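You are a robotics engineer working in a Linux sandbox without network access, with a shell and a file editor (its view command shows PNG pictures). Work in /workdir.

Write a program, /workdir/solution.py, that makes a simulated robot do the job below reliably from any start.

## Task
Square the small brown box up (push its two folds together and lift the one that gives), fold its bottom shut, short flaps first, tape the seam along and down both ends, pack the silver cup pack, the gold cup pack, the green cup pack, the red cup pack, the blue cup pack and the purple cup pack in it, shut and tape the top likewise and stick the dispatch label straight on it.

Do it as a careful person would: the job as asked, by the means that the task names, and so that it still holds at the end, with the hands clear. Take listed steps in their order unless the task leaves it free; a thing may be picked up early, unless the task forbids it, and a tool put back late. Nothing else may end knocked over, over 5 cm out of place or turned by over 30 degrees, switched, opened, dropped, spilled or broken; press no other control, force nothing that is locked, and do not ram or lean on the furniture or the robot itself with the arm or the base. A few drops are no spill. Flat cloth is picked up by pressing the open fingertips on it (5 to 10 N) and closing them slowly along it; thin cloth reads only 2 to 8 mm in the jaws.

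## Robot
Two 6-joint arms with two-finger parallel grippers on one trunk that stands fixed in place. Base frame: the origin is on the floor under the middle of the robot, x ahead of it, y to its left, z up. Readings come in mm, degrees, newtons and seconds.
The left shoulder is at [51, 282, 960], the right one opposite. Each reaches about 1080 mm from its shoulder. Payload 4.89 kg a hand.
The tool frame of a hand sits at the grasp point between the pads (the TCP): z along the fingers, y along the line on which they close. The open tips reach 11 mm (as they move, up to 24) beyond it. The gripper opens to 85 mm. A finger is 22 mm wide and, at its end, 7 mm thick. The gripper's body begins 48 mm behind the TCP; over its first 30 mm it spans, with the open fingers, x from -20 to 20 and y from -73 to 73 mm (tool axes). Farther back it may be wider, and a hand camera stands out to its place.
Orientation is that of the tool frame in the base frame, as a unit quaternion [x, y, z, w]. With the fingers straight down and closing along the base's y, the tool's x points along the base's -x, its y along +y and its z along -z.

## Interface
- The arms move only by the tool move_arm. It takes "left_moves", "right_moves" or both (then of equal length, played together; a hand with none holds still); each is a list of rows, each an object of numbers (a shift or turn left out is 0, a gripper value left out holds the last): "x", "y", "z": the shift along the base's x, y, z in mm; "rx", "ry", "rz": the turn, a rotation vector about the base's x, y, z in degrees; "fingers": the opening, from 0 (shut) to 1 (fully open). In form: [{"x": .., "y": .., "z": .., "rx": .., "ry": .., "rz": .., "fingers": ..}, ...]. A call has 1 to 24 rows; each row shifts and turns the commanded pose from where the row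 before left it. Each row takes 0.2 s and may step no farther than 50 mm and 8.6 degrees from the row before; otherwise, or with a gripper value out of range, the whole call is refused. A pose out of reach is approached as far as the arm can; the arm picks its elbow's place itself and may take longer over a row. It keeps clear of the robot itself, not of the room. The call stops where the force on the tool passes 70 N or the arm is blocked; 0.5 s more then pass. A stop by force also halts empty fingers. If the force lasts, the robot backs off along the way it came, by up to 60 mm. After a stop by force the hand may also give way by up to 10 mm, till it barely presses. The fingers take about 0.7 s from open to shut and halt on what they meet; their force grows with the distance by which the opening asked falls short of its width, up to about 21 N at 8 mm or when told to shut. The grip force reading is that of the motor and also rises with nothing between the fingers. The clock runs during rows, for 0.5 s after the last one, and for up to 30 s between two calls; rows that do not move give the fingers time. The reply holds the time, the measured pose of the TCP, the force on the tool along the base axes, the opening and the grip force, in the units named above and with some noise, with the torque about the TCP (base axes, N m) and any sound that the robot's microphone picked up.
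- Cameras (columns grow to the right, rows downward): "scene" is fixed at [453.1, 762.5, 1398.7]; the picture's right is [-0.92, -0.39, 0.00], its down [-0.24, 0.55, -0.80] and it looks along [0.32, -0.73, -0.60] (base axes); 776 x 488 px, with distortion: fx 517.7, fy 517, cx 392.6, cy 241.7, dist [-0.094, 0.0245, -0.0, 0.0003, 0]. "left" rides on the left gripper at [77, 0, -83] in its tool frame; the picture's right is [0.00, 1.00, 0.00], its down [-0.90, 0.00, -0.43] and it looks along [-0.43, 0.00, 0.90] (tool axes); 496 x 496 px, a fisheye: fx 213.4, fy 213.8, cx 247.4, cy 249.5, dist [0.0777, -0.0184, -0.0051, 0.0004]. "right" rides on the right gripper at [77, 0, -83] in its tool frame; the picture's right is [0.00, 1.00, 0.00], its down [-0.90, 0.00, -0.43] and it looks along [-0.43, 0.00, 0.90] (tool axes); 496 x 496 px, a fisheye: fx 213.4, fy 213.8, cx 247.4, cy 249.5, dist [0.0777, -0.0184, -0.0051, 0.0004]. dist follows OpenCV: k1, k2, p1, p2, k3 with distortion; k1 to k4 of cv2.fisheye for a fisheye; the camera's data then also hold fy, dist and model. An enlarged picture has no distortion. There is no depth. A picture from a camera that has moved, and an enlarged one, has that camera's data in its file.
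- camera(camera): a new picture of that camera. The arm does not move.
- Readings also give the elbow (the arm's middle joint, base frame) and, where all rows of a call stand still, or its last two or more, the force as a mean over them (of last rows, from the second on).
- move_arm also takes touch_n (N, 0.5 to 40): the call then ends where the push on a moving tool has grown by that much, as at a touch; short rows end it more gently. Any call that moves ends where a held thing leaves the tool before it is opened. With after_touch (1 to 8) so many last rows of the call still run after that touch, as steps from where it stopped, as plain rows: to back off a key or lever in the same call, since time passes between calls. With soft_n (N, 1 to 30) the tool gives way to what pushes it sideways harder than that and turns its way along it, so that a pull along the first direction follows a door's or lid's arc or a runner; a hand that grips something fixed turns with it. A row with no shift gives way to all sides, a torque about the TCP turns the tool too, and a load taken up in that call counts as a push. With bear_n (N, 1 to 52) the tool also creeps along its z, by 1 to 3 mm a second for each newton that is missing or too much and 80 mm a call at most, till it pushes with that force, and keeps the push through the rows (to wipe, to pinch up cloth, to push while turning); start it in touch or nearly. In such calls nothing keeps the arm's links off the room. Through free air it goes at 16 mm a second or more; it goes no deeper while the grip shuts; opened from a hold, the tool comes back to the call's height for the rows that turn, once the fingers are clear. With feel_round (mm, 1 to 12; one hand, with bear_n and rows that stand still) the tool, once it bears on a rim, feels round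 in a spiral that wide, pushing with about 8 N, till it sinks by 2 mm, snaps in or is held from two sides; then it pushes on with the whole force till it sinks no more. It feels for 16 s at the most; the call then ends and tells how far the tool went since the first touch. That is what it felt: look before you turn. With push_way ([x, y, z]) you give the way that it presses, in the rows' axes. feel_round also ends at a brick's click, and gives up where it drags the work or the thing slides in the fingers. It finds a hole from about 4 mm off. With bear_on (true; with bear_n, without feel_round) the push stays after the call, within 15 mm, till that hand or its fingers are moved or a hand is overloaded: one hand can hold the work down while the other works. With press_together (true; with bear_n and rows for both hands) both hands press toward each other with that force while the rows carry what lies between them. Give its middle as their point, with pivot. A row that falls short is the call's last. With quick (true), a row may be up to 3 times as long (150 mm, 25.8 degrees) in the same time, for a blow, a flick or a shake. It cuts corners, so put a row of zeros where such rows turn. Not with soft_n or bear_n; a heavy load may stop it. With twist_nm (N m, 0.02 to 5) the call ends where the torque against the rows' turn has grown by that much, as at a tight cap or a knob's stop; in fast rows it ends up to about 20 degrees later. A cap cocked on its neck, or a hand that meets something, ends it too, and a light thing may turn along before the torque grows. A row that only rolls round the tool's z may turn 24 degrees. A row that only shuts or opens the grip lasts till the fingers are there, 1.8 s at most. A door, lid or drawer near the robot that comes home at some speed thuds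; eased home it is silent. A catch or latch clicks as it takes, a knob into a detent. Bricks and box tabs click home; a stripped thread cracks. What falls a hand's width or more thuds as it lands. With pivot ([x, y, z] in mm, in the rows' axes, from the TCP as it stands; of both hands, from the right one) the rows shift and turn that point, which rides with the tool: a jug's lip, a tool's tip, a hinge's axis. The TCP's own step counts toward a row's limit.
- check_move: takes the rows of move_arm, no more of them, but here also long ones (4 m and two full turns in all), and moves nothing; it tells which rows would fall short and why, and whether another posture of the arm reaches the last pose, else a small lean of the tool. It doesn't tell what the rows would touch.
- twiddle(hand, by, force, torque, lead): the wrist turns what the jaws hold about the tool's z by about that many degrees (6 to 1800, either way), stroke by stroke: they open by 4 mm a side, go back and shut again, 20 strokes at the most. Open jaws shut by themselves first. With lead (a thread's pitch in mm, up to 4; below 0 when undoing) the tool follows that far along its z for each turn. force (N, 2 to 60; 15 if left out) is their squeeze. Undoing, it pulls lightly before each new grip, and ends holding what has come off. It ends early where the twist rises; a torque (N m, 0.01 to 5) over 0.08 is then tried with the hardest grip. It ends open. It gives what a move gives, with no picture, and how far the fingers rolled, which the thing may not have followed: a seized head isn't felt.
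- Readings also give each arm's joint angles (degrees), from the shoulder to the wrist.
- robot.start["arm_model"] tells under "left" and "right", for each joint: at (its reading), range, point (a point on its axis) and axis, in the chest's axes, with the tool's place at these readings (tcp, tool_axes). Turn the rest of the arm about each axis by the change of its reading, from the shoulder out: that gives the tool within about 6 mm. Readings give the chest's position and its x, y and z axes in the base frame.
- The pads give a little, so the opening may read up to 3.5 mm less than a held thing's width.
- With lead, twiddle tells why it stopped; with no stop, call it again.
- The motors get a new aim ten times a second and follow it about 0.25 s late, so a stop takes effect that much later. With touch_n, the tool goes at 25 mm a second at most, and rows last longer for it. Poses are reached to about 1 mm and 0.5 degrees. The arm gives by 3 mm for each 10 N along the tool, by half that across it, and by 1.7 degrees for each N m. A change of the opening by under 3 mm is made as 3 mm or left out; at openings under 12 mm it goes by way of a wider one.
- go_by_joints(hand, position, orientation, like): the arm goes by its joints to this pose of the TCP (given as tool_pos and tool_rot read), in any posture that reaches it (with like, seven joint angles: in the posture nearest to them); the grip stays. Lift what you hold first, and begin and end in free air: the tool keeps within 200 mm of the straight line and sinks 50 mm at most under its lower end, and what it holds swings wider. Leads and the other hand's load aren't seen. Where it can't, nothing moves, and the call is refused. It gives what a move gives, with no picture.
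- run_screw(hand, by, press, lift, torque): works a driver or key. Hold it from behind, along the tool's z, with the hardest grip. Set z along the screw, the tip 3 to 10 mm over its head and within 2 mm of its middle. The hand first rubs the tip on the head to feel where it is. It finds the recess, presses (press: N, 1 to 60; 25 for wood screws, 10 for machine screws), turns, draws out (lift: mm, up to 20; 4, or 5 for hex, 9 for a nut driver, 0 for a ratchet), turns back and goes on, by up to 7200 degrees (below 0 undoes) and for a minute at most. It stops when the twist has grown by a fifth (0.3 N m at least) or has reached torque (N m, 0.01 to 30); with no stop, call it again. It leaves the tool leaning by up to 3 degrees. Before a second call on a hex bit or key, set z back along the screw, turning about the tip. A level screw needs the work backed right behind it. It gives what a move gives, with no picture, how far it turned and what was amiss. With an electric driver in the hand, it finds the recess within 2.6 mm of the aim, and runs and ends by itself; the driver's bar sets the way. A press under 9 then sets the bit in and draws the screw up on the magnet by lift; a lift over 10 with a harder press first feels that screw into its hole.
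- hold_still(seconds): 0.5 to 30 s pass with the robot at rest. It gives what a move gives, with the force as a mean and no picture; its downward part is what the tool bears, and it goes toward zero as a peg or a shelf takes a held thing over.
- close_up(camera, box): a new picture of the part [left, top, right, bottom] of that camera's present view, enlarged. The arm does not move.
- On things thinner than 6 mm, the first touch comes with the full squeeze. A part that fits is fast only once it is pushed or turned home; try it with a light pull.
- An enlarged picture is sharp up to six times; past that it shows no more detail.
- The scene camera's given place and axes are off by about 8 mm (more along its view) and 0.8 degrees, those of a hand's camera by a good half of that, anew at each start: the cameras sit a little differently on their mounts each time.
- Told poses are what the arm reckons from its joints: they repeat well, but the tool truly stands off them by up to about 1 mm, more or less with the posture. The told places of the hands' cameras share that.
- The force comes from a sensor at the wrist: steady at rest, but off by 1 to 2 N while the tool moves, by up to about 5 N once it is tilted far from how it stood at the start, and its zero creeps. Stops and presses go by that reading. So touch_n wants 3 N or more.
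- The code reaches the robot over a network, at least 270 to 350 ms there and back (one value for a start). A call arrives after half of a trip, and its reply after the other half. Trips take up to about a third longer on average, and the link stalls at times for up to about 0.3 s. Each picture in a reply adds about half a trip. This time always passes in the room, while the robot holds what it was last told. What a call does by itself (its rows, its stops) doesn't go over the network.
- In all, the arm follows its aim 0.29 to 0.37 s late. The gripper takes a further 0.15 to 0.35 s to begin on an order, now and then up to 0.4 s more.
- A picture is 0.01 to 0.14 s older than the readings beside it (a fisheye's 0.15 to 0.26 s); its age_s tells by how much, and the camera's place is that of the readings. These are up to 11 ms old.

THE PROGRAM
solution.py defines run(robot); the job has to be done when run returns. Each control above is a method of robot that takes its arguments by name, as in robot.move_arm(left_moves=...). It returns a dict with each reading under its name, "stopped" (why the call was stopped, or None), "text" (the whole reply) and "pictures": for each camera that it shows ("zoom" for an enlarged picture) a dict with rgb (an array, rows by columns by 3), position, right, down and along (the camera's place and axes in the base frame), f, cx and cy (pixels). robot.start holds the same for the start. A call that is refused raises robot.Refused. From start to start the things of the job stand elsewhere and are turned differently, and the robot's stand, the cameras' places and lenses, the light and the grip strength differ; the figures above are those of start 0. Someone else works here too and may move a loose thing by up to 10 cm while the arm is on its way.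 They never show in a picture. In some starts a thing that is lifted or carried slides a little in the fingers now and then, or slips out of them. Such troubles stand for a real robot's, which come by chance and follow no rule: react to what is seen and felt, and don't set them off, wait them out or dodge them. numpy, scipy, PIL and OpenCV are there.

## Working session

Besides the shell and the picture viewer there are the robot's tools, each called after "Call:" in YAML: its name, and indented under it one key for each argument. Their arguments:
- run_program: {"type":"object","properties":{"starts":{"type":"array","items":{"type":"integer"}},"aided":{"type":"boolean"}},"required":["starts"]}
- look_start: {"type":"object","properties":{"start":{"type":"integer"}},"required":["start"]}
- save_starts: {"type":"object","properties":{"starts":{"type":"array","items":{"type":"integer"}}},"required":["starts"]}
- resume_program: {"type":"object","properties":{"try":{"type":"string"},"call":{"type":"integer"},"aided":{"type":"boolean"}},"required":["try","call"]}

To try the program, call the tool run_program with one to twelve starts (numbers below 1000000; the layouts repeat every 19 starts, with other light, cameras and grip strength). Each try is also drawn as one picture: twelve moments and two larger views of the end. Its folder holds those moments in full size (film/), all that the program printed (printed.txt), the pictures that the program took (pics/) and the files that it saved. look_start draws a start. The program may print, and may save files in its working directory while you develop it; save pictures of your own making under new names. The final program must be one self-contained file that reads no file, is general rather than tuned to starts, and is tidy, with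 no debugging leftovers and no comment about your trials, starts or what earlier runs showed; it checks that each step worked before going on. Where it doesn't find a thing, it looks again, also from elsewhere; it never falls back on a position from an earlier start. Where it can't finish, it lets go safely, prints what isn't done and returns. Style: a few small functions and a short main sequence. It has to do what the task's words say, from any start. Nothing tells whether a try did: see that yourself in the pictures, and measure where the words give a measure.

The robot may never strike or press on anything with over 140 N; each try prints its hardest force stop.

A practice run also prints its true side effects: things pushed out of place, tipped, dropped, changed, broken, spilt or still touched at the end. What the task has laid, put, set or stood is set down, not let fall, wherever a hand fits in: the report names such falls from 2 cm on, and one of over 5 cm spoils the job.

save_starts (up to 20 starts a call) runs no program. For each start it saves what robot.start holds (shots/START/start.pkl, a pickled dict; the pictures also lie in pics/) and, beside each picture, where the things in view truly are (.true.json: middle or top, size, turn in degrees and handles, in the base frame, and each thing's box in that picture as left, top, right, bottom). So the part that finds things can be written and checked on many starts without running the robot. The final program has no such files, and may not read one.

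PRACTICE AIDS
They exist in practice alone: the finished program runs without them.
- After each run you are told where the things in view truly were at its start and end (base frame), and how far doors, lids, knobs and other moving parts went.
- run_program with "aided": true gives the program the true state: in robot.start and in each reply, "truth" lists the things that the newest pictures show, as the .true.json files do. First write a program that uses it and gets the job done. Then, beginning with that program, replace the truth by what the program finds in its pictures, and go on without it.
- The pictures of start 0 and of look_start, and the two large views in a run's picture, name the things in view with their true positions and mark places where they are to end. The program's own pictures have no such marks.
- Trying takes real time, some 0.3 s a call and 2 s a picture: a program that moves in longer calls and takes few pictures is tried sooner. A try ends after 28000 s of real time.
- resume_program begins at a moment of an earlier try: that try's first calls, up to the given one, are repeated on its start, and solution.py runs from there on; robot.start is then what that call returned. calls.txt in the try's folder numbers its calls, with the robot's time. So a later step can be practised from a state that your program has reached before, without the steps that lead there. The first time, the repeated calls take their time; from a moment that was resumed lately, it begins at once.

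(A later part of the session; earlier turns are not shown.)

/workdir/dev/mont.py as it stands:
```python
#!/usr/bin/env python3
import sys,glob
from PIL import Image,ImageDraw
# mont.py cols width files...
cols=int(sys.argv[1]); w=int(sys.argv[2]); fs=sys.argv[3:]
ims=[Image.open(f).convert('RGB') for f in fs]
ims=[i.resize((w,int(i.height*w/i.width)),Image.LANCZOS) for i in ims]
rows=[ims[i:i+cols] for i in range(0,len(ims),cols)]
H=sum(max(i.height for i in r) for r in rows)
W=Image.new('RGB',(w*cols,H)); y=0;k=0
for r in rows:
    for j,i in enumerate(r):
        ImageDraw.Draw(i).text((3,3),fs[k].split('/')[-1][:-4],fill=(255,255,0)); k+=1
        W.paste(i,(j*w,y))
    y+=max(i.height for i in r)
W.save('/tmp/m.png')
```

Call:
resume_program:
  try: "024_start20"
  call: 157
  aided: true

```text
start 20: the program crashed; ended at 377 s after 26 calls; force stops 0; side effects: none; picture: runs/025_start20/film.png
truly, at the start (base frame, mm): small brown box middle [765.0, 290.0, 742.0], turned -90.0 degrees; silver cup pack middle [615.0, -101.0, 774.0], turned -43.0 degrees; small brown box inside top [720.0, 290.0, 833.0], turned -90.0 degrees; gold cup pack middle [734.0, -74.0, 774.0], turned -174.0 degrees; green cup pack middle [830.0, -95.0, 774.0], turned -81.0 degrees; red cup pack middle [652.0, -217.0, 774.0], turned -124.0 degrees; blue cup pack middle [813.0, -228.0, 774.0], turned 87.0 degrees; purple cup pack middle [910.0, -250.0, 774.0], turned -121.0 degrees; dispatch label middle [940.0, -130.0, 815.0], turned -90.0 degrees; small brown box back bottom flap middle [669.0, 110.0, 752.0], turned to 0.0 degrees (shut 90.0, open 0.0); small brown box front bottom flap middle [669.0, 290.0, 742.0], turned to 0.0 degrees (shut 90.0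, open 0.0); small brown box left bottom flap middle [673.0, 330.0, 749.0], turned to 0.0 degrees (shut 90.0, open 0.0); small brown box right bottom flap middle [673.0, 70.0, 745.0], turned to -0.0 degrees (shut 90.0, open 0.0); small brown box back wall middle [765.0, 110.0, 752.0], turned to 178.0 degrees (shut 90.0, open 0.0); label feeder middle [966.0, -130.0, 777.0], turned -90.0 degrees; small brown box left wall middle [765.0, 330.0, 749.0], turned to 2.0 degrees (shut 90.0, open 0.0)
truly, at the end (base frame, mm): small brown box middle [701.0, 220.0, 792.0], turned -1.0 degrees; silver cup pack middle [615.0, -101.0, 774.0], turned -43.0 degrees; gold cup pack middle [734.0, -74.0, 774.0], turned -174.0 degrees; green cup pack middle [830.0, -95.0, 774.0], turned -81.0 degrees; red cup pack middle [652.0, -217.0, 774.0], turned -124.0 degrees; blue cup pack middle [813.0, -228.0, 774.0], turned 87.0 degrees; purple cup pack middle [910.0, -250.0, 774.0], turned -121.0 degrees; dispatch label middle [940.0, -130.0, 815.0], turned -90.0 degrees; small brown box front top flap middle [701.0, 220.0, 889.0], turned to -0.1 degrees (shut 90.0, open 0.0); small brown box back top flap middle [702.0, 37.0, 889.0], turned to 1.0 degrees (shut 90.0, open 0.0); small brown box left top flap middle [570.0, 130.0, 885.0], turned to 0.4 degrees (shut 90.0, open 0.0); small brown box back wall middle [702.0, 36.0, 792.0], turned to 91.3 degrees (shut 90.0, open 0.0); small brown box left wall middle [570.0, 130.0, 792.0], turned to 88.7 degrees (shut 90.0, open 0.0); small brown box right top flap middle [833.0, 126.0, 885.0], turned to 0.0 degrees (shut 90.0, open 0.0); red tape gun middle [789.0, 541.0, 769.0], turned -11.0 degrees; small brown box front bottom flap middle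 [700.0, 174.0, 742.0], turned to 90.3 degrees (shut 90.0, open 0.0)
truly, parts that move: small brown box back bottom flap turns from 90 (shut) to 0 (open) degrees: 0 at the start, 0 to 90.3 on the way, 90.3 at the end; small brown box front bottom flap turns from 90 (shut) to 0 (open) degrees: 0 at the start, 0 to 90.4 on the way, 90.3 at the end; small brown box left bottom flap turns from 90 (shut) to 0 (open) degrees: 0 at the start, 0 to 93 on the way, 90.1 at the end; small brown box right bottom flap turns from 90 (shut) to 0 (open) degrees: -0 at the start, -0 to 92.4 on the way, 91.3 at the end; small brown box back wall turns from 90 (shut) to 0 (open) degrees: 178 at the start, 91.3 to 178 on the way, 91.3 at the end; small brown box left wall turns from 90 (shut) to 0 (open) degrees: 2 at the start, 2 to 88.7 on the way, 88.7 at the end; small brown box left top flap turns from 90 (shut) to 0 (open) degrees: -0 at the start, -0 to 0.4 on the way, 0.4 at the end; small brown box front top flap turns from 90 (shut) to 0 (open) degrees: 0.5 at the start, -0.1 to 0.5 on the way, -0.1 at the end
Traceback (most recent call last):
  File "solution.py", line 586, in run
    t = T['small brown box inside']; box = Place(*t['top'][:2], box.origin[2], wrap(t['yaw'], 180))
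        ~^^^^^^^^^^^^^^^^^^^^^^^^^^
KeyError: 'small brown box inside'
```

```bash
cd /workdir/runs/025*; cut -c1-160 log.txt; ../../dev/mont.py 3 400 a_l.png p0_r.png p5_r.png
```

```text
clamped t=335 | l e[-2.1  2.5 -0.6] F[-8.5,9.4,1.5] w42.8 | r e[ 3.2 -4.9 -0.3] F[4.5,-16.5,2.6] w42.8
rolled t=345 | l e[ 1.3  4.1 -0.1] F[2.0,13.5,-0.2] w42.8 | r e[ 0.6 -5.1 -0.7] F[-2.4,-15.1,2.7] w42.8
down t=348 | l e[2.2 4.  1.9] F[2.9,11.2,4.9] w42.8 | r e[ 1.3 -5.3  0.4] F[-1.6,-15.1,5.7] w42.8
   end bbf=90.3 btf=1.0 bw=91.3 fbf=90.3 ftf=-0.1 lbf=91.1 ltf=0.4 lw=88.7 | in None None | front [704.0, 231.0, 874.0] -90.0 91
clamped t=358 | l e[ 1.2  4.3 -0.3] F[0.1,14.0,1.1] w42.8 | r e[ 1.  -4.7 -0. ] F[-1.7,-19.5,1.2] w42.8
rolled t=365 | l e[ 0.9  3.2 -0.2] F[0.7,14.6,-0.1] w42.8 | r e[ 1.4 -5.8 -0.6] F[-1.6,-16.4,2.1] w42.8
down t=368 | l e[1.4 3.5 0. ] F[0.9,15.2,1.3] w42.8 | r e[ 1.9 -5.3  0.8] F[-1.2,-15.9,6.8] w43.2
   a bbf=90.3 btf=1.0 bw=91.3 fbf=90.3 ftf=-0.1 lbf=90.1 ltf=0.4 lw=88.7 rtf=0.0 | in None None | front [701.0, 220.0, 792.0] -1.0 90Traceback (most recent call last):
  File "/workdir/runs/025_start20/../../dev/mont.py", line 6, in <module>
    ims=[Image.open(f).convert('RGB') for f in fs]
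         ~~~~~~~~~~^^^
    fp = builtins.open(filename, "rb")
FileNotFoundError: [Errno 2] No such file or directory: 'p0_r.png'
```

```bash
cd /workdir; ls; ls dev
```

```text
dev
pics
runs
shots
solution.py
start0
a_base.py
b_aid.py
c_steps.py
e1.py
e10.py
e11.py
e12.py
e13.py
e14.py
e2.py
e3.py
e4.py
e5.py
e6.py
e7.py
e8.py
e9.py
kin.py
last.sh
lay.py
lib0.py
lib1.py
m1.py
m2.py
m3.py
m4.py
m5.py
mk.sh
mock.py
mont.py
py
scan_gun.py
vis.py
```

```bash
cd /workdir/dev; cat a_base.py; cat b_aid.py; cat mk.sh; cat py
```

```text
"""Squares up a flat carton, tapes its bottom, packs six cup packs, tapes its top and labels it."""
import cv2
import numpy as np
from scipy.optimize import least_squares
from scipy.spatial.transform import Rotation

# Lengths are in mm, angles in degrees. A pose is (TCP position, tool axes, finger opening).
TABLE = 740.0
HALF_LONG, HALF_WIDE, WALL, FLAP, CARD = 130.0, 90.0, 101.0, 90.0, 3.6
HANDS = ("left", "right")
X, Y, UP = np.eye(3)


class Trouble(Exception):
    """A step did not work."""


def require(condition, what):
    if not condition:
        raise Trouble(what)


# ---------------------------------------------------------------- geometry

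def vec(*values):
    return np.array(values, float)


def unit(v):
    return v / np.linalg.norm(v, axis=-1, keepdims=True)


def sin(angle):
    return np.sin(np.radians(angle))


def cos(angle):
    return np.cos(np.radians(angle))


def wrap(angle, period=360):
    return (angle + period / 2) % period - period / 2


def heading(azimuth):
    return vec(cos(azimuth), sin(azimuth), 0)


def turn(axis, angle):
    return Rotation.from_rotvec(unit(axis) * angle, degrees=True).as_matrix()


def axes(z, x):
    """The frame with this z and with its x as near to the given one as can be."""
    z = unit(z)
    x = unit(x - z * (x @ z))
    return np.column_stack([x, np.cross(z, x), z])


def hand(camera, toward=0, lean=0):
    """Fingers down, the camera at one azimuth, the wrist leaning toward another."""
    return turn(heading(toward + 90), lean) @ axes(-UP, heading(camera))


def finger_reach(opening):
    return 11 + 13 * np.sqrt(1 - opening ** 2)


def tip_at(point, R, opening, edge=0):
    """The pose with the fingertips at the point, or with their edge at tool x = edge."""
    return point - R @ vec(edge, 0, finger_reach(opening)), R, opening


def tip_on(point, normal, R, opening):
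    """The pose whose fingertips just rest on a plane."""
    rise = 11 * abs(R[:, 0] @ normal) + (7 + 42.5 * opening) * abs(R[:, 1] @ normal)
    return tip_at(point + normal * rise, R, opening)


def shifted(pose, by):
    return (pose[0] + by, *pose[1:])


def raised(pose, height):
    return shifted(pose, UP * height)


def withdrawn(pose, distance):
    return shifted(pose, -pose[1][:, 2] * distance)


def opened(pose, opening):
    return pose[0], pose[1], opening


class Place:
    """A level frame: u along its yaw, n to the left of that, z up."""

    def __init__(self, x, y, z, yaw):
        self.origin, self.yaw = vec(x, y, z), yaw
        self.R = turn(UP, yaw)
        self.u, self.n = self.R[:, 0], self.R[:, 1]

    def at(self, u=0, n=0, z=0):
        return self.origin + self.R @ vec(u, n, z)

    def hand(self, camera, toward=0, lean=0):
        return hand(self.yaw + camera, self.yaw + toward, lean)


# ---------------------------------------------------------------- motion

HOME = {"left": (vec(600, 400, 1100), hand(165), 1.0), "right": (vec(560, -120, 1100), hand(200), 1.0)}


class Arms:
    """Moves the two hands through lists of poses and keeps the latest readings."""

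    def __init__(self, robot):
        self.robot, self.reply = robot, robot.start
        self.aim = {h: self.pose(h) for h in HANDS}
        self.lost_hold, self.heard = False, ""

    def read(self, side, name):
        return np.array(self.reply[f"{side}_{name}"], float)

    def pose(self, side):
        return (self.read(side, "tool_pos"), Rotation.from_quat(self.read(side, "tool_rot")).as_matrix(),
                float(np.clip(self.width(side) / 85, 0, 1)))

    def width(self, side):
        return float(self.read(side, "gripper_width"))

    def force(self, side):
        return self.read(side, "contact_force")

    def rest(self, seconds=0.5):
        self.reply = self.robot.hold_still(seconds=seconds)

    def grip(self, opening, *sides):
        self.reply = self.robot.move_arm(**{f"{h}_moves": [{"fingers": float(opening)}] for h in sides})
        self.aim.update({h: opened(self.aim[h], opening) for h in sides})

    def _steps(self, ways, step, swing):
        """Cuts the ways into poses that lie one row apart."""
        last, steps = {h: self.aim[h] for h in ways}, []
        for i in range(max(map(len, ways.values()))):
            goal = {h: way[min(i, len(way) - 1)] for h, way in ways.items()}
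            shift = {h: goal[h][0] - last[h][0] for h in ways}
            spin = {h: Rotation.from_matrix(goal[h][1] @ last[h][1].T).as_rotvec() for h in ways}
            size = max(max(np.linalg.norm(shift[h]) / step, np.degrees(np.linalg.norm(spin[h])) / swing) for h in ways)
            for s in np.linspace(0, 1, max(1, int(np.ceil(size - 1e-6))) + 1)[1:]:
                steps.append({h: (last[h][0] + s * shift[h], Rotation.from_rotvec(s * spin[h]).as_matrix() @ last[h][1],
                                  goal[h][2]) for h in ways})
            last = goal
        return steps

    def _rows(self, side, poses):
        rows = []
        for a, b in zip([self.aim[side]] + poses, poses):
            change = np.r_[b[0] - a[0], Rotation.from_matrix(b[1] @ a[1].T).as_rotvec(degrees=True)]
            rows.append(dict(zip(("x", "y", "z", "rx", "ry", "rz"), map(float, change)), fingers=float(b[2])))
        return rows

    def move(self, step=40, swing=8, touch=None, **ways):
        """Follows the ways (left=[pose, ...], right=[...]). With touch (N), tells whether something was met."""
        options = {"touch_n": touch} if touch else {}
        steps = self._steps(ways, step, swing)
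        while steps:
            batch = steps[:int(np.ceil(len(steps) / np.ceil(len(steps) / 24)))]
            rows = {f"{h}_moves": self._rows(h, [s[h] for s in batch]) for h in ways}
            self.reply = self.robot.move_arm(**rows, **options)
            self.heard += self.reply["text"].partition("heard:")[2].partition("\n")[0]
            why = self.reply["stopped"]
            if not why:
                self.aim.update(batch[-1])
                steps = steps[len(batch):]
                continue
            self.aim.update({h: opened(self.pose(h), batch[0][h][2]) for h in ways})
            if "as much as was asked" in why:
                return True
            require("left the tool" in why, why)
            self.lost_hold = True
            done = int(why.split("row")[1].split()[0].strip(":"))
            rest = steps[min(done, len(batch)) - 1:]
            steps = self._steps({h: [s[h] for s in rest] for h in ways}, step * 1.1 if step < 40 else step, swing)
        return False

    def home(self, *sides):
        """Straight up, then to the waiting places."""
        over = {h: raised(self.aim[h], max(0, 1060 - self.aim[h][0][2])) for h in sides}
        self.move(**{h: [over[h], HOME[h]] for h in sides})


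LOG = open('log.txt', 'w')
np.set_printoptions(precision=1, suppress=True)
import json
from PIL import Image
def log(*a):
    LOG.write(' '.join(str(x) for x in a) + '\n'); LOG.flush()
def note(arms, tag, hs=HANDS):
    L = arms.reply
    extra = [l for l in L['text'].split('\n') if l and not l.startswith(('time_s', 'left', 'right', 'chest', 'stop'))]
    log(tag, 't=%.0f' % L['time_s'], *[('| %s e%s F%s w%.1f' % (h[0], arms.pose(h)[0] - arms.aim[h][0], L[h + '_contact_force'], L[h + '_gripper_width'])).replace(', ', ',') for h in hs])
def savepic(p, name):
    Image.fromarray(np.asarray(p['rgb'])).save(name + '.png')
    json.dump({k: (v.tolist() if hasattr(v, 'tolist') else v) for k, v in p.items() if k != 'rgb'}, open(name + '.json', 'w'))
def snap(arms, name, *cams, keys=()):
    T = {}
    for c in cams or ('scene',):
        r = arms.robot.camera(camera=c); savepic(r['pictures'][c], name + '_' + c[0])
        T.update({t['name']: t for t in r.get('truth', []) or []})
    t = T.get('small brown box inside', {}); u = T.get('small brown box', {})
    log('  ', name, ' '.join('%s=%.1f' % (''.join(w[0] for w in n.split()[3:]), t['now']) for n, t in sorted(T.items()) if 'now' in t), '| in', t.get('top'), t.get('yaw'), '| front', u.get('centre'), u.get('yaw'), u.get('tilt'))
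    for n, t in T.items():
        if any(k in n for k in keys): log('    T', n, {k: v for k, v in t.items() if k in ('centre', 'yaw', 'tilt', 'handles', 'size')})
    return T
class Tap:
    """logs stops and sounds of every call"""
    def __init__(s, r): s.r = r; s.start = r.start; s.Refused = r.Refused
    def __getattr__(s, n):
        def f(**k):
            r = getattr(s.r, n)(**k)
            extra = [l[:150] for l in r.get('text', '').split('\n') if l and not l.startswith(('time_s', 'left', 'right', 'chest', 'stop'))] if n not in ('camera', 'close_up') else []
            if r.get('stopped'): extra.append(r['stopped'][:90])
            if extra: log('   !', n, r.get('time_s'), *extra)
            return r
        return f
CAM = vec(77, 0, -83); CAMDIR = unit(vec(-0.43, 0, 0.90))
def eye_pose(eye, target, down, f=1.0):
    al = unit(target - eye); y = unit(np.cross(down, al))
    R = np.column_stack([y, np.cross(al, y), al]) @ np.column_stack([Y, np.cross(CAMDIR, Y), CAMDIR]).T
    return eye - R @ CAM, R, f
#!/bin/bash
cd /workdir/dev; cat "$@" > /workdir/solution.py
#!/bin/bash
PYTHONPATH=/workdir/dev:$PYTHONPATH exec python3 "$@"
```

```bash
cd /workdir/dev; cat c_steps.py; cat m1.py; cat m5.py
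```

```text
# ---------------------------------------------------------------- squaring the box

def slide_flat_box(arms, flat, goal):
    """Presses on the flat box with both hands and slides it to the goal."""
    def poses(share, height):
        at = Place(*(flat.origin + share * (goal.origin - flat.origin)), flat.yaw + share * (goal.yaw - flat.yaw))
        return {"left": tip_at(at.at(120, 0, height), at.hand(0), 0.5),
                "right": tip_at(at.at(-120, 0, height), at.hand(180), 0.5)}

    def go(*stops, **how):
        arms.move(**{h: [poses(*s)[h] for s in stops] for h in HANDS}, **how)

    go((0, 150), (0, 30))
    go((0, 0), step=6)
    go((1, 0), step=8, swing=2)
    go((1, 110), step=20)


def squaring_poses(flat, angle):
    """The left hand backs the left fold, the right one lifts the right fold till the short walls stand at the angle."""
    squeeze = np.interp(angle, [8, 32], [1, 0])
    drift = -110 * np.interp(angle, [30, 120], [0, 1])
    lean = np.interp(angle, [45, 118], [0, 44])
    height = 2 + 22 * sin(lean)
    overhang = max(0, height - CARD) * np.tan(np.radians(max(0, angle - 90)))
    left = flat.at(220 - 9 * squeeze + CARD * sin(angle) + overhang + drift, 0, height)
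    right = flat.at(-218 + 8 * squeeze + 180 * (1 - cos(angle)) - CARD * sin(angle) + 8 * min(0, cos(angle)) + drift,
                    0, max(2, 180 * sin(angle) - 4.3))
    return {"left": tip_at(left, flat.hand(0, 0, lean), 0.5, -11),
            "right": tip_at(right, flat.hand(180, 180, np.interp(angle, [70, 118], [0, 15])), 0.5, -11)}


def square_up(arms, flat):
    """Pushes the folds together and lifts the right one, well past square, so that the box stays open."""
    def sweep(angles, step):
        arms.move(step=step, swing=4, **{h: [squaring_poses(flat, a)[h] for a in angles] for h in HANDS})

    outside = {h: tip_at(flat.at(s * 237, 0, 2), flat.hand(90 - 90 * s), 0.5) for h, s in zip(HANDS, (1, -1))}
    arms.move(**{h: [raised(outside[h], 110), outside[h]] for h in HANDS}, step=25)
    arms.move(left=[shifted(outside["left"], -15 * flat.u)], right=[shifted(outside["right"], 16 * flat.u)], step=2)
    arms.rest()
    note(arms, "squeezed")
    sweep([4, 6, 8, 12, 16, 20, 24, 28, 32], 4)
    sweep([*range(36, 91, 6), 97, 104, 111, 118], 8)
    arms.rest(4)
    note(arms, "over")
    drift = -110 * 88 / 90
    arms.move(step=12, right=[tip_at(flat.at(-218 + 180 * (1 - cos(a)) - CARD * sin(a) + drift, 0, 180 * sin(a) - 4.3),
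                                     flat.hand(180), 0.5, -11) for a in range(105, 44, -10)])
    arms.move(left=[shifted(arms.aim["left"], 55 * flat.u + 95 * UP)], right=[shifted(arms.aim["right"], -15 * flat.u + 70 * UP)])


def flap_grips(rim, R, wall_angle=90, out=0):
    """Both hands on the short bottom flaps of a box that lies along y, and is then turned by R about its rim's middle."""
    across = vec(0, -cos(wall_angle), sin(wall_angle))
    grips = {}
    for side, sign, dip in (("left", 1, 28), ("right", -1, 12)):
        tool = axes(X * cos(dip) - across * sin(dip), -across)
        grips[side] = (rim + R @ (vec(-78, sign * (HALF_LONG + CARD / 2), 0) + 15 * across - out * tool[:, 2]), R @ tool)
    return grips


def stand_up(arms, lying, wall_angle, goal):
    """Takes the lying box by its short bottom flaps, works its corners square and stands it bottom up at the goal."""
    def go(*grips, opening=0.0, **how):
        arms.move(**{h: [(*g[h], opening) for g in grips] for h in HANDS}, **how)

    def on_table(angle, lift=0, out=0):
        rim = vec(-47, -HALF_WIDE * cos(angle), CARD + HALF_WIDE * sin(angle) + lift)
        return flap_grips(lying.origin + R0 @ rim, R0, angle, out)

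    def tipped(pitch, angle=90, lift=10):
        rim = start + (vec(*goal.origin[:2], TABLE) - start) * pitch / 90
        rim[2] = TABLE + 93.6 * cos(pitch) + 188 * sin(pitch) + lift
        yaw = np.interp(pitch, [0, 30, 90], [lying.yaw, 90, goal.yaw])
        return flap_grips(rim, turn(UP, yaw - 90) @ turn(Y, pitch), angle)

    R0 = turn(UP, lying.yaw - 90)
    start = lying.origin - 47 * R0[:, 0]
    near = on_table(wall_angle, out=70)
    arms.move(**{h: [(vec(near[h][0][0], near[h][0][1], 970), hand(180), 0.6)] for h in HANDS})
    go(near, opening=0.6)
    go(on_table(wall_angle), opening=0.6, step=15)
    arms.grip(0, *HANDS)
    note(arms, "flaps gripped")
    go(*[on_table(a, 2) for a in (65, 75, 90)], step=10)
    go(*[tipped(p) for p in (0, 10, 20, 30)], step=20, swing=5)
    go(*[tipped(30, a) for a in (105, 120, 135, 142)], step=10)
    arms.rest(3)
    go(*[tipped(30, a) for a in (135, 120, 105, 90)], step=10)
    go(*[tipped(p) for p in range(40, 91, 10)], step=20, swing=5)
    go(tipped(90, lift=0.5), step=3)
    arms.grip(0.5, *HANDS)
    arms.move(**{h: [(arms.aim[h][0] + 55 * UP, goal.hand(90), 0.5)] for h in HANDS})


def set_by_flaps(arms, box, goal):
    """Takes the open box by its upright short flaps and sets it at the goal."""
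    def go(*stops, **how):
        def grip(side, share, lift, opening):
            at = Place(*(box.origin + share * (goal.origin - box.origin)), box.yaw + share * (goal.yaw - box.yaw))
            return at.at((HALF_LONG + CARD / 2) * (1 if side == "left" else -1), 0, 75 + lift), at.hand(90), opening
        arms.move(**{h: [grip(h, *s) for s in stops] for h in HANDS}, **how)

    go((0, 50, 0.5))
    go((0, 0, 0.5), step=15)
    arms.grip(0, *HANDS)
    note(arms, "regripped")
    go(*[(s, 4, 0) for s in np.linspace(0, 1, 7)], step=12, swing=5)
    go((1, 0, 0), step=3)
    arms.grip(0.5, *HANDS)
    go((1, 50, 0.5))


# ---------------------------------------------------------------- folding the flaps

def on_flap(box, way, angle, R, opening, along=0, off=-2, lever=None):
    """Fingertips on the flap of the wall at azimuth way, folded by the angle. The lever shortens as it folds."""
    short = way in (0, 180)
    out = heading(box.yaw + way)
    normal = out * cos(angle) + UP * sin(angle)
    hinge = box.at(z=-4) + out * HALF_LONG + along * box.n if short else box.at(along) + out * HALF_WIDE
    lever = lever or np.interp(angle, [0, 60, 90, 160], [78, 56, 52, 45])
    return tip_on(hinge + lever * (UP * cos(angle) - out * sin(angle)) + normal * (CARD + off), normal, R, opening)


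def far_flap(box, angle, off=-2):
    return on_flap(box, 0, angle, box.hand(0, 180, np.interp(angle, [0, 60], [10, 3])), 0.4, off=off)


def near_flap(box, angle, off=-2):
    return on_flap(box, 180, angle, box.hand(180, 180, np.interp(angle, [100, 150], [20, 5])), 0.4, off=off)


def long_flap(box, side, angle, off=-2):
    if side == "left":
        return on_flap(box, 90, angle, box.hand(90, 90, 30), 0.4, -25, off)
    return on_flap(box, -90, angle, box.hand(-90, -145, 18), 0.3, -20, off)


def fold_short_flaps(arms, box):
    """Folds both far into the empty box, so that they spring back to level."""
    def sweep(angles, step):
        arms.move(left=[far_flap(box, a) for a in angles], right=[near_flap(box, a) for a in angles], step=step)

    outside = {"left": far_flap(box, 0, 15), "right": near_flap(box, 0, 15)}
    arms.move(**{h: [raised(outside[h], 45), outside[h]] for h in HANDS})
    sweep([*range(0, 151, 15), 160], 8)
    arms.rest(5)
    sweep([145, 130, 110, 90, 70], 15)
    arms.move(**{h: [raised(arms.aim[h], 95)] for h in HANDS})


def fold_long_flaps(arms, box):
    arms.move(**{h: [raised(long_flap(box, h, 0, 20), 30), long_flap(box, h, 0, 20)] for h in HANDS})
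    arms.move(**{h: [long_flap(box, h, a) for a in range(0, 91, 15)] + [long_flap(box, h, 90, -11)] for h in HANDS}, step=7)
    arms.rest()
    note(arms, "long flaps down")
    arms.move(**{h: [raised(long_flap(box, h, 90), 90)] for h in HANDS}, step=15)


def hold_seam(arms, box):
    """One finger of the right hand on each long flap."""
    def over(height):
        return tip_at(box.at(30, 0, CARD + height), box.hand(-135, -135, 35), 1.0, 11)

    arms.move(right=[over(100), over(62)])
    arms.move(right=[over(6)], step=8)
    arms.move(right=[over(-10)], step=3)
    arms.rest()
    note(arms, "seam held")


# ---------------------------------------------------------------- taping

ROLLER = vec(237, -34, 0)
GRASP = (vec(50, 0, 3), axes(vec(cos(60), 0, -sin(60)), -X))


def gun_hand(origin, G, held=GRASP, opening=0.0):
    """The hand's pose for the gun with its handle's middle at origin and with axes G."""
    return origin + G @ held[0], G @ held[1], opening


def roller_at(box, held, u, z, slope, n=0):
    """The hand's pose for the gun upright over the seam, its handle rising by slope from the way it goes."""
    G = axes(box.n, -(box.u * cos(slope) + UP * sin(slope)))
    return gun_hand(box.at(u, n, z) - G @ ROLLER, G, held)


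def gun_lifted(gun, held, pitch):
    G = gun.R @ turn(Y, pitch) @ turn(X, -0.6 * pitch)
    return gun_hand(gun.at(z=15 + 270 * sin(pitch)), G, held)


def take_gun(arms, gun):
    grasp = gun_hand(gun.origin, gun.R, opening=1.0)
    arms.move(left=[raised(grasp, 110), raised(grasp, 30)])
    arms.move(left=[grasp], step=10)
    arms.grip(0, "left")
    arms.move(left=[raised(opened(grasp, 0), 15)], step=4)
    arms.move(left=[gun_lifted(gun, GRASP, p) for p in (15, 30, 45)], step=25, swing=5)
    note(arms, "gun up")
    return GRASP


def feel(arms, side, free, guess, force, give):
    """From a free pose toward the guess and on till the hand pushes with the force; tells how much farther that was."""
    way = unit(guess[0] - free[0])
    arms.move(**{side: [free]}, step=6, swing=4)
    arms.rest()
    zero, farther = arms.force(side), -3.0
    for _ in range(8):
        arms.move(**{side: [shifted(guess, farther * way)]}, step=4)
        arms.rest()
        push = (zero - arms.force(side)) @ way
        log("   feel", round(farther, 1), round(push, 1))
        if abs(push - force) < 1:
            return farther
        farther += np.clip(give * (force - push), -4, 4)
    raise Trouble("the box is not where it was seen")


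def tape_seam(arms, box, held):
    """Rolls the tape up the near end, along the seam and down the far end."""
    def at(*stop):
        return roller_at(box, held, *stop)

    def roll(*stops, step=6):
        arms.move(left=[at(*s) for s in stops], step=step, swing=4 if step < 20 else 5)
        arms.rest()
        note(arms, "roll %s" % (np.round(stops[-1], 1),), ["left"])

    roll((-80, -40, 100, 240), (-175, -40, 105, 130), (-175, -55, 110), step=25)
    near = feel(arms, "left", at(-158, -55, 110), at(-137, -55, 110), 7.5, 1.4)
    roll((near - 137, -4, 110), (near - 143, 10, 110), (near - 140, 18, 110), step=4)
    top = 9 - feel(arms, "left", at(-122, 21, 108), at(-122, 9, 108), 7.5, 0.7)
    roll((-100, top, 105))
    beside = tip_at(box.at(-10, -58, CARD), box.hand(-125, -125, 35), 0.0, 11)
    arms.move(right=[raised(arms.aim["right"], 35), raised(beside, 25)], step=12)
    arms.move(right=[raised(beside, -9)], step=4)
    roll((0, top, 80), (120, top, 42), step=12)
    roll((131, top, 38), (142, top, 36), (150, 2, 35), step=4)
    far = 135 - feel(arms, "left", at(151, -14, 35), at(135, -14, 35), 7.5, 1.3)
    roll((far, -58, 35))
    arms.heard = ""
    for harder in (0, 2, 4):
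        roll((far - harder, -58, 35), (far + 1 - harder, -58, 50), step=3)
        if "snap" in arms.heard:
            break
    require("snap" in arms.heard, "the tape is not cut")
    roll((175, -55, 50), (185, 40, 70), step=12)
    roll((150, 45, 85, 100), (20, 0, 85, 260), step=25)


def put_gun_back(arms, gun, held):
    arms.move(left=[gun_lifted(gun, held, p) for p in (45, 30, 15, 0)], step=25, swing=5)
    arms.move(left=[gun_hand(gun.at(z=-1), gun.R, held)], step=3)
    arms.rest()
    note(arms, "gun down")
    arms.grip(1, "left")
    arms.move(left=[withdrawn(arms.aim["left"], 110)])


# ---------------------------------------------------------------- turning the box over

def quarter_turn(arms, box, goal, heights, offset):
    """Clamps the long walls between the hands and rolls the box away by a quarter turn.

    box and goal are the middle of its walls; heights tell how far it reaches below that before and after."""
    def clamp(share, gap=-5, lift=0):
        roll = 90 * share
        at = Place(*(box.origin + share * (goal.origin - box.origin))[:2],
                   TABLE + heights[0] * cos(roll) + heights[1] * sin(roll) + lift, box.yaw + share * (goal.yaw - box.yaw))
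        R = at.R @ turn(Y, roll)
        poses = {}
        for side, sign in zip(HANDS, (1, -1)):
            out = sign * at.n
            tool = axes(R @ vec(cos(28), 0, -sin(28)) * cos(28) - out * sin(28), out)
            poses[side] = tip_on(at.origin + R @ offset + out * (HALF_WIDE + CARD + gap), out, tool, 0.5)
        return poses

    def go(*stops, **how):
        arms.move(**{h: [s[h] for s in stops] for h in HANDS}, **how)

    start = clamp(0, 25)
    above = {h: (start[h][0] + vec(0, 0, 1000 - start[h][0][2]), clamp(0.5)[h][1], 0.5) for h in HANDS}
    go(above, start)
    go(clamp(0), step=5)
    arms.rest()
    note(arms, "clamped")
    go(clamp(0, lift=10), step=5)
    go(*[clamp(s, lift=10) for s in np.linspace(0, 1, 10)[1:]], step=20, swing=5)
    arms.rest()
    note(arms, "rolled")
    go(clamp(1, lift=-1), step=3)
    arms.rest()
    note(arms, "down")
    go(clamp(1, 25, -1), step=8)


def turn_over(arms, box, goal):
    """From standing on its top flaps to standing on its taped bottom."""
    on_end = Place(*(box.origin + goal.origin) / 2, 0)
    quarter_turn(arms, box, on_end, (WALL / 2 + FLAP + 1, HALF_LONG + CARD), vec(-10, 0, 20))
    snap(arms, "end", "scene")
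    quarter_turn(arms, on_end, goal, (HALF_LONG + CARD, WALL / 2 + CARD), vec(-35, 0, 5))
    arms.move(**{h: [(arms.aim[h][0] + 170 * UP, goal.hand(way, way, 28), 0.5)] for h, way in zip(HANDS, (90, -90))})


# ---------------------------------------------------------------- packing

CUP_WIDE, CUP_HIGH = 52.0, 68.0
FLOOR = -WALL + 4 + 0.4
# Places (u, n, azimuth of the camera) that leave the far third of the box free for its short flap.
SLOTS = ((-91, 0, 0), (-24, 0, 0), (-56, 51, -90), (11, 51, -90), (-56, -51, 90), (11, -51, 90))


def pack_cup(arms, cup, camera, box, slot):
    """Takes the cup pack by its upper part and sets it down in the slot."""
    u, n, way = slot
    grasp = vec(*cup, TABLE + CUP_HIGH - 14), hand(camera, camera, 10), 0.9
    arms.move(right=[raised(grasp, 110), raised(grasp, 45)])
    arms.move(right=[grasp], step=12)
    hold = (CUP_WIDE - 4) / 85
    arms.grip(hold, "right")
    note(arms, "cup", ["right"])
    place = box.at(u, n, FLOOR + CUP_HIGH - 14), box.hand(way, way, 10), hold
    clear = box.origin[2] + FLAP + CUP_HIGH
    arms.move(right=[raised(opened(grasp, hold), 30)], step=12)
    over = [(vec(*pose[0][:2], clear), pose[1], hold) for pose in (grasp, place)]
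    between = ((over[0][0] + over[1][0]) / 2, hand(camera + (wrap(box.yaw + way - 215) - wrap(camera - 215)) / 2), hold)
    arms.move(right=[over[0], between, over[1]], step=35)
    arms.move(right=[raised(place, 8)], step=20)
    arms.move(right=[raised(place, -1)], step=3)
    arms.rest()
    note(arms, "set", ["right"])
    arms.grip((CUP_WIDE + 7) / 85, "right")
    arms.move(right=[raised(arms.aim["right"], 50), (vec(*place[0][:2], clear - 25), place[1], arms.aim["right"][2])], step=25)
    arms.move(right=[opened(between, 0.9)])


YW = 150
def run(robot):
    arms = Arms(robot)
    flat = Place(764.5, 200, TABLE, 90)
    goal = Place(715, 215, TABLE, 90)
    slide_flat_box(arms, flat, goal)
    T = snap(arms, 'a', 'left', 'right')
    if T:
        b = T['small brown box']; yaw = b['yaw'] + 180
        goal = Place(*(vec(*b['centre'][:2], TABLE) - 90 * heading(yaw)), yaw)
    square_up(arms, goal)
    T = snap(arms, 'b', 'scene', 'left')
    lying = Place(*goal.at(90 - 107.5), goal.yaw); lw = 57.5
    if T:
        b = T['small brown box']; lying = Place(*b['centre'][:2], TABLE, b['yaw'] + 180); lw = T['small brown box left wall']['now']
    box = Place(705, YW, 932, 70)
    stand_up(arms, lying, lw, box)
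    snap(arms, 'c', 'scene', 'left')
    work = Place(705, YW, 932, 36)
    set_by_flaps(arms, box, work)
    snap(arms, 'd', 'scene', 'left')
    fold_short_flaps(arms, work)
    snap(arms, 'e', 'scene', 'left')
    fold_long_flaps(arms, work)
    snap(arms, 'f', 'scene', 'left', 'right')
    arms.home('left')
    hold_seam(arms, work)
    snap(arms, 'g', 'scene', 'left')
    held = take_gun(arms, Place(694, 541, 769, -10))
    tape_seam(arms, work, held)
    snap(arms, 'h', 'scene', 'left', 'right', keys=['gun'])

YW=150
def run(robot):
    arms = Arms(Tap(robot))
    arms.home('left', 'right')
    box = Place(700, YW - 20, TABLE + CARD + WALL, 0)
    turn_over(arms, Place(705, YW, 932, 37), box)
    arms.home('left', 'right')
    T = snap(arms, 'a', 'scene', 'left', 'right')
    if T:
        t = T['small brown box inside']; box = Place(*t['top'][:2], box.origin[2], wrap(t['yaw'], 180))
    cups = [(615, -101), (734, -74), (830, -95), (652, -217), (813, -228), (910, -250)]
    for i, (c, slot) in enumerate(zip(cups, SLOTS)):
        pack_cup(arms, c, 180 if i in (0, 3) else 270 if i < 3 else 200, box, slot)
        snap(arms, 'p%d' % i, 'right')
```

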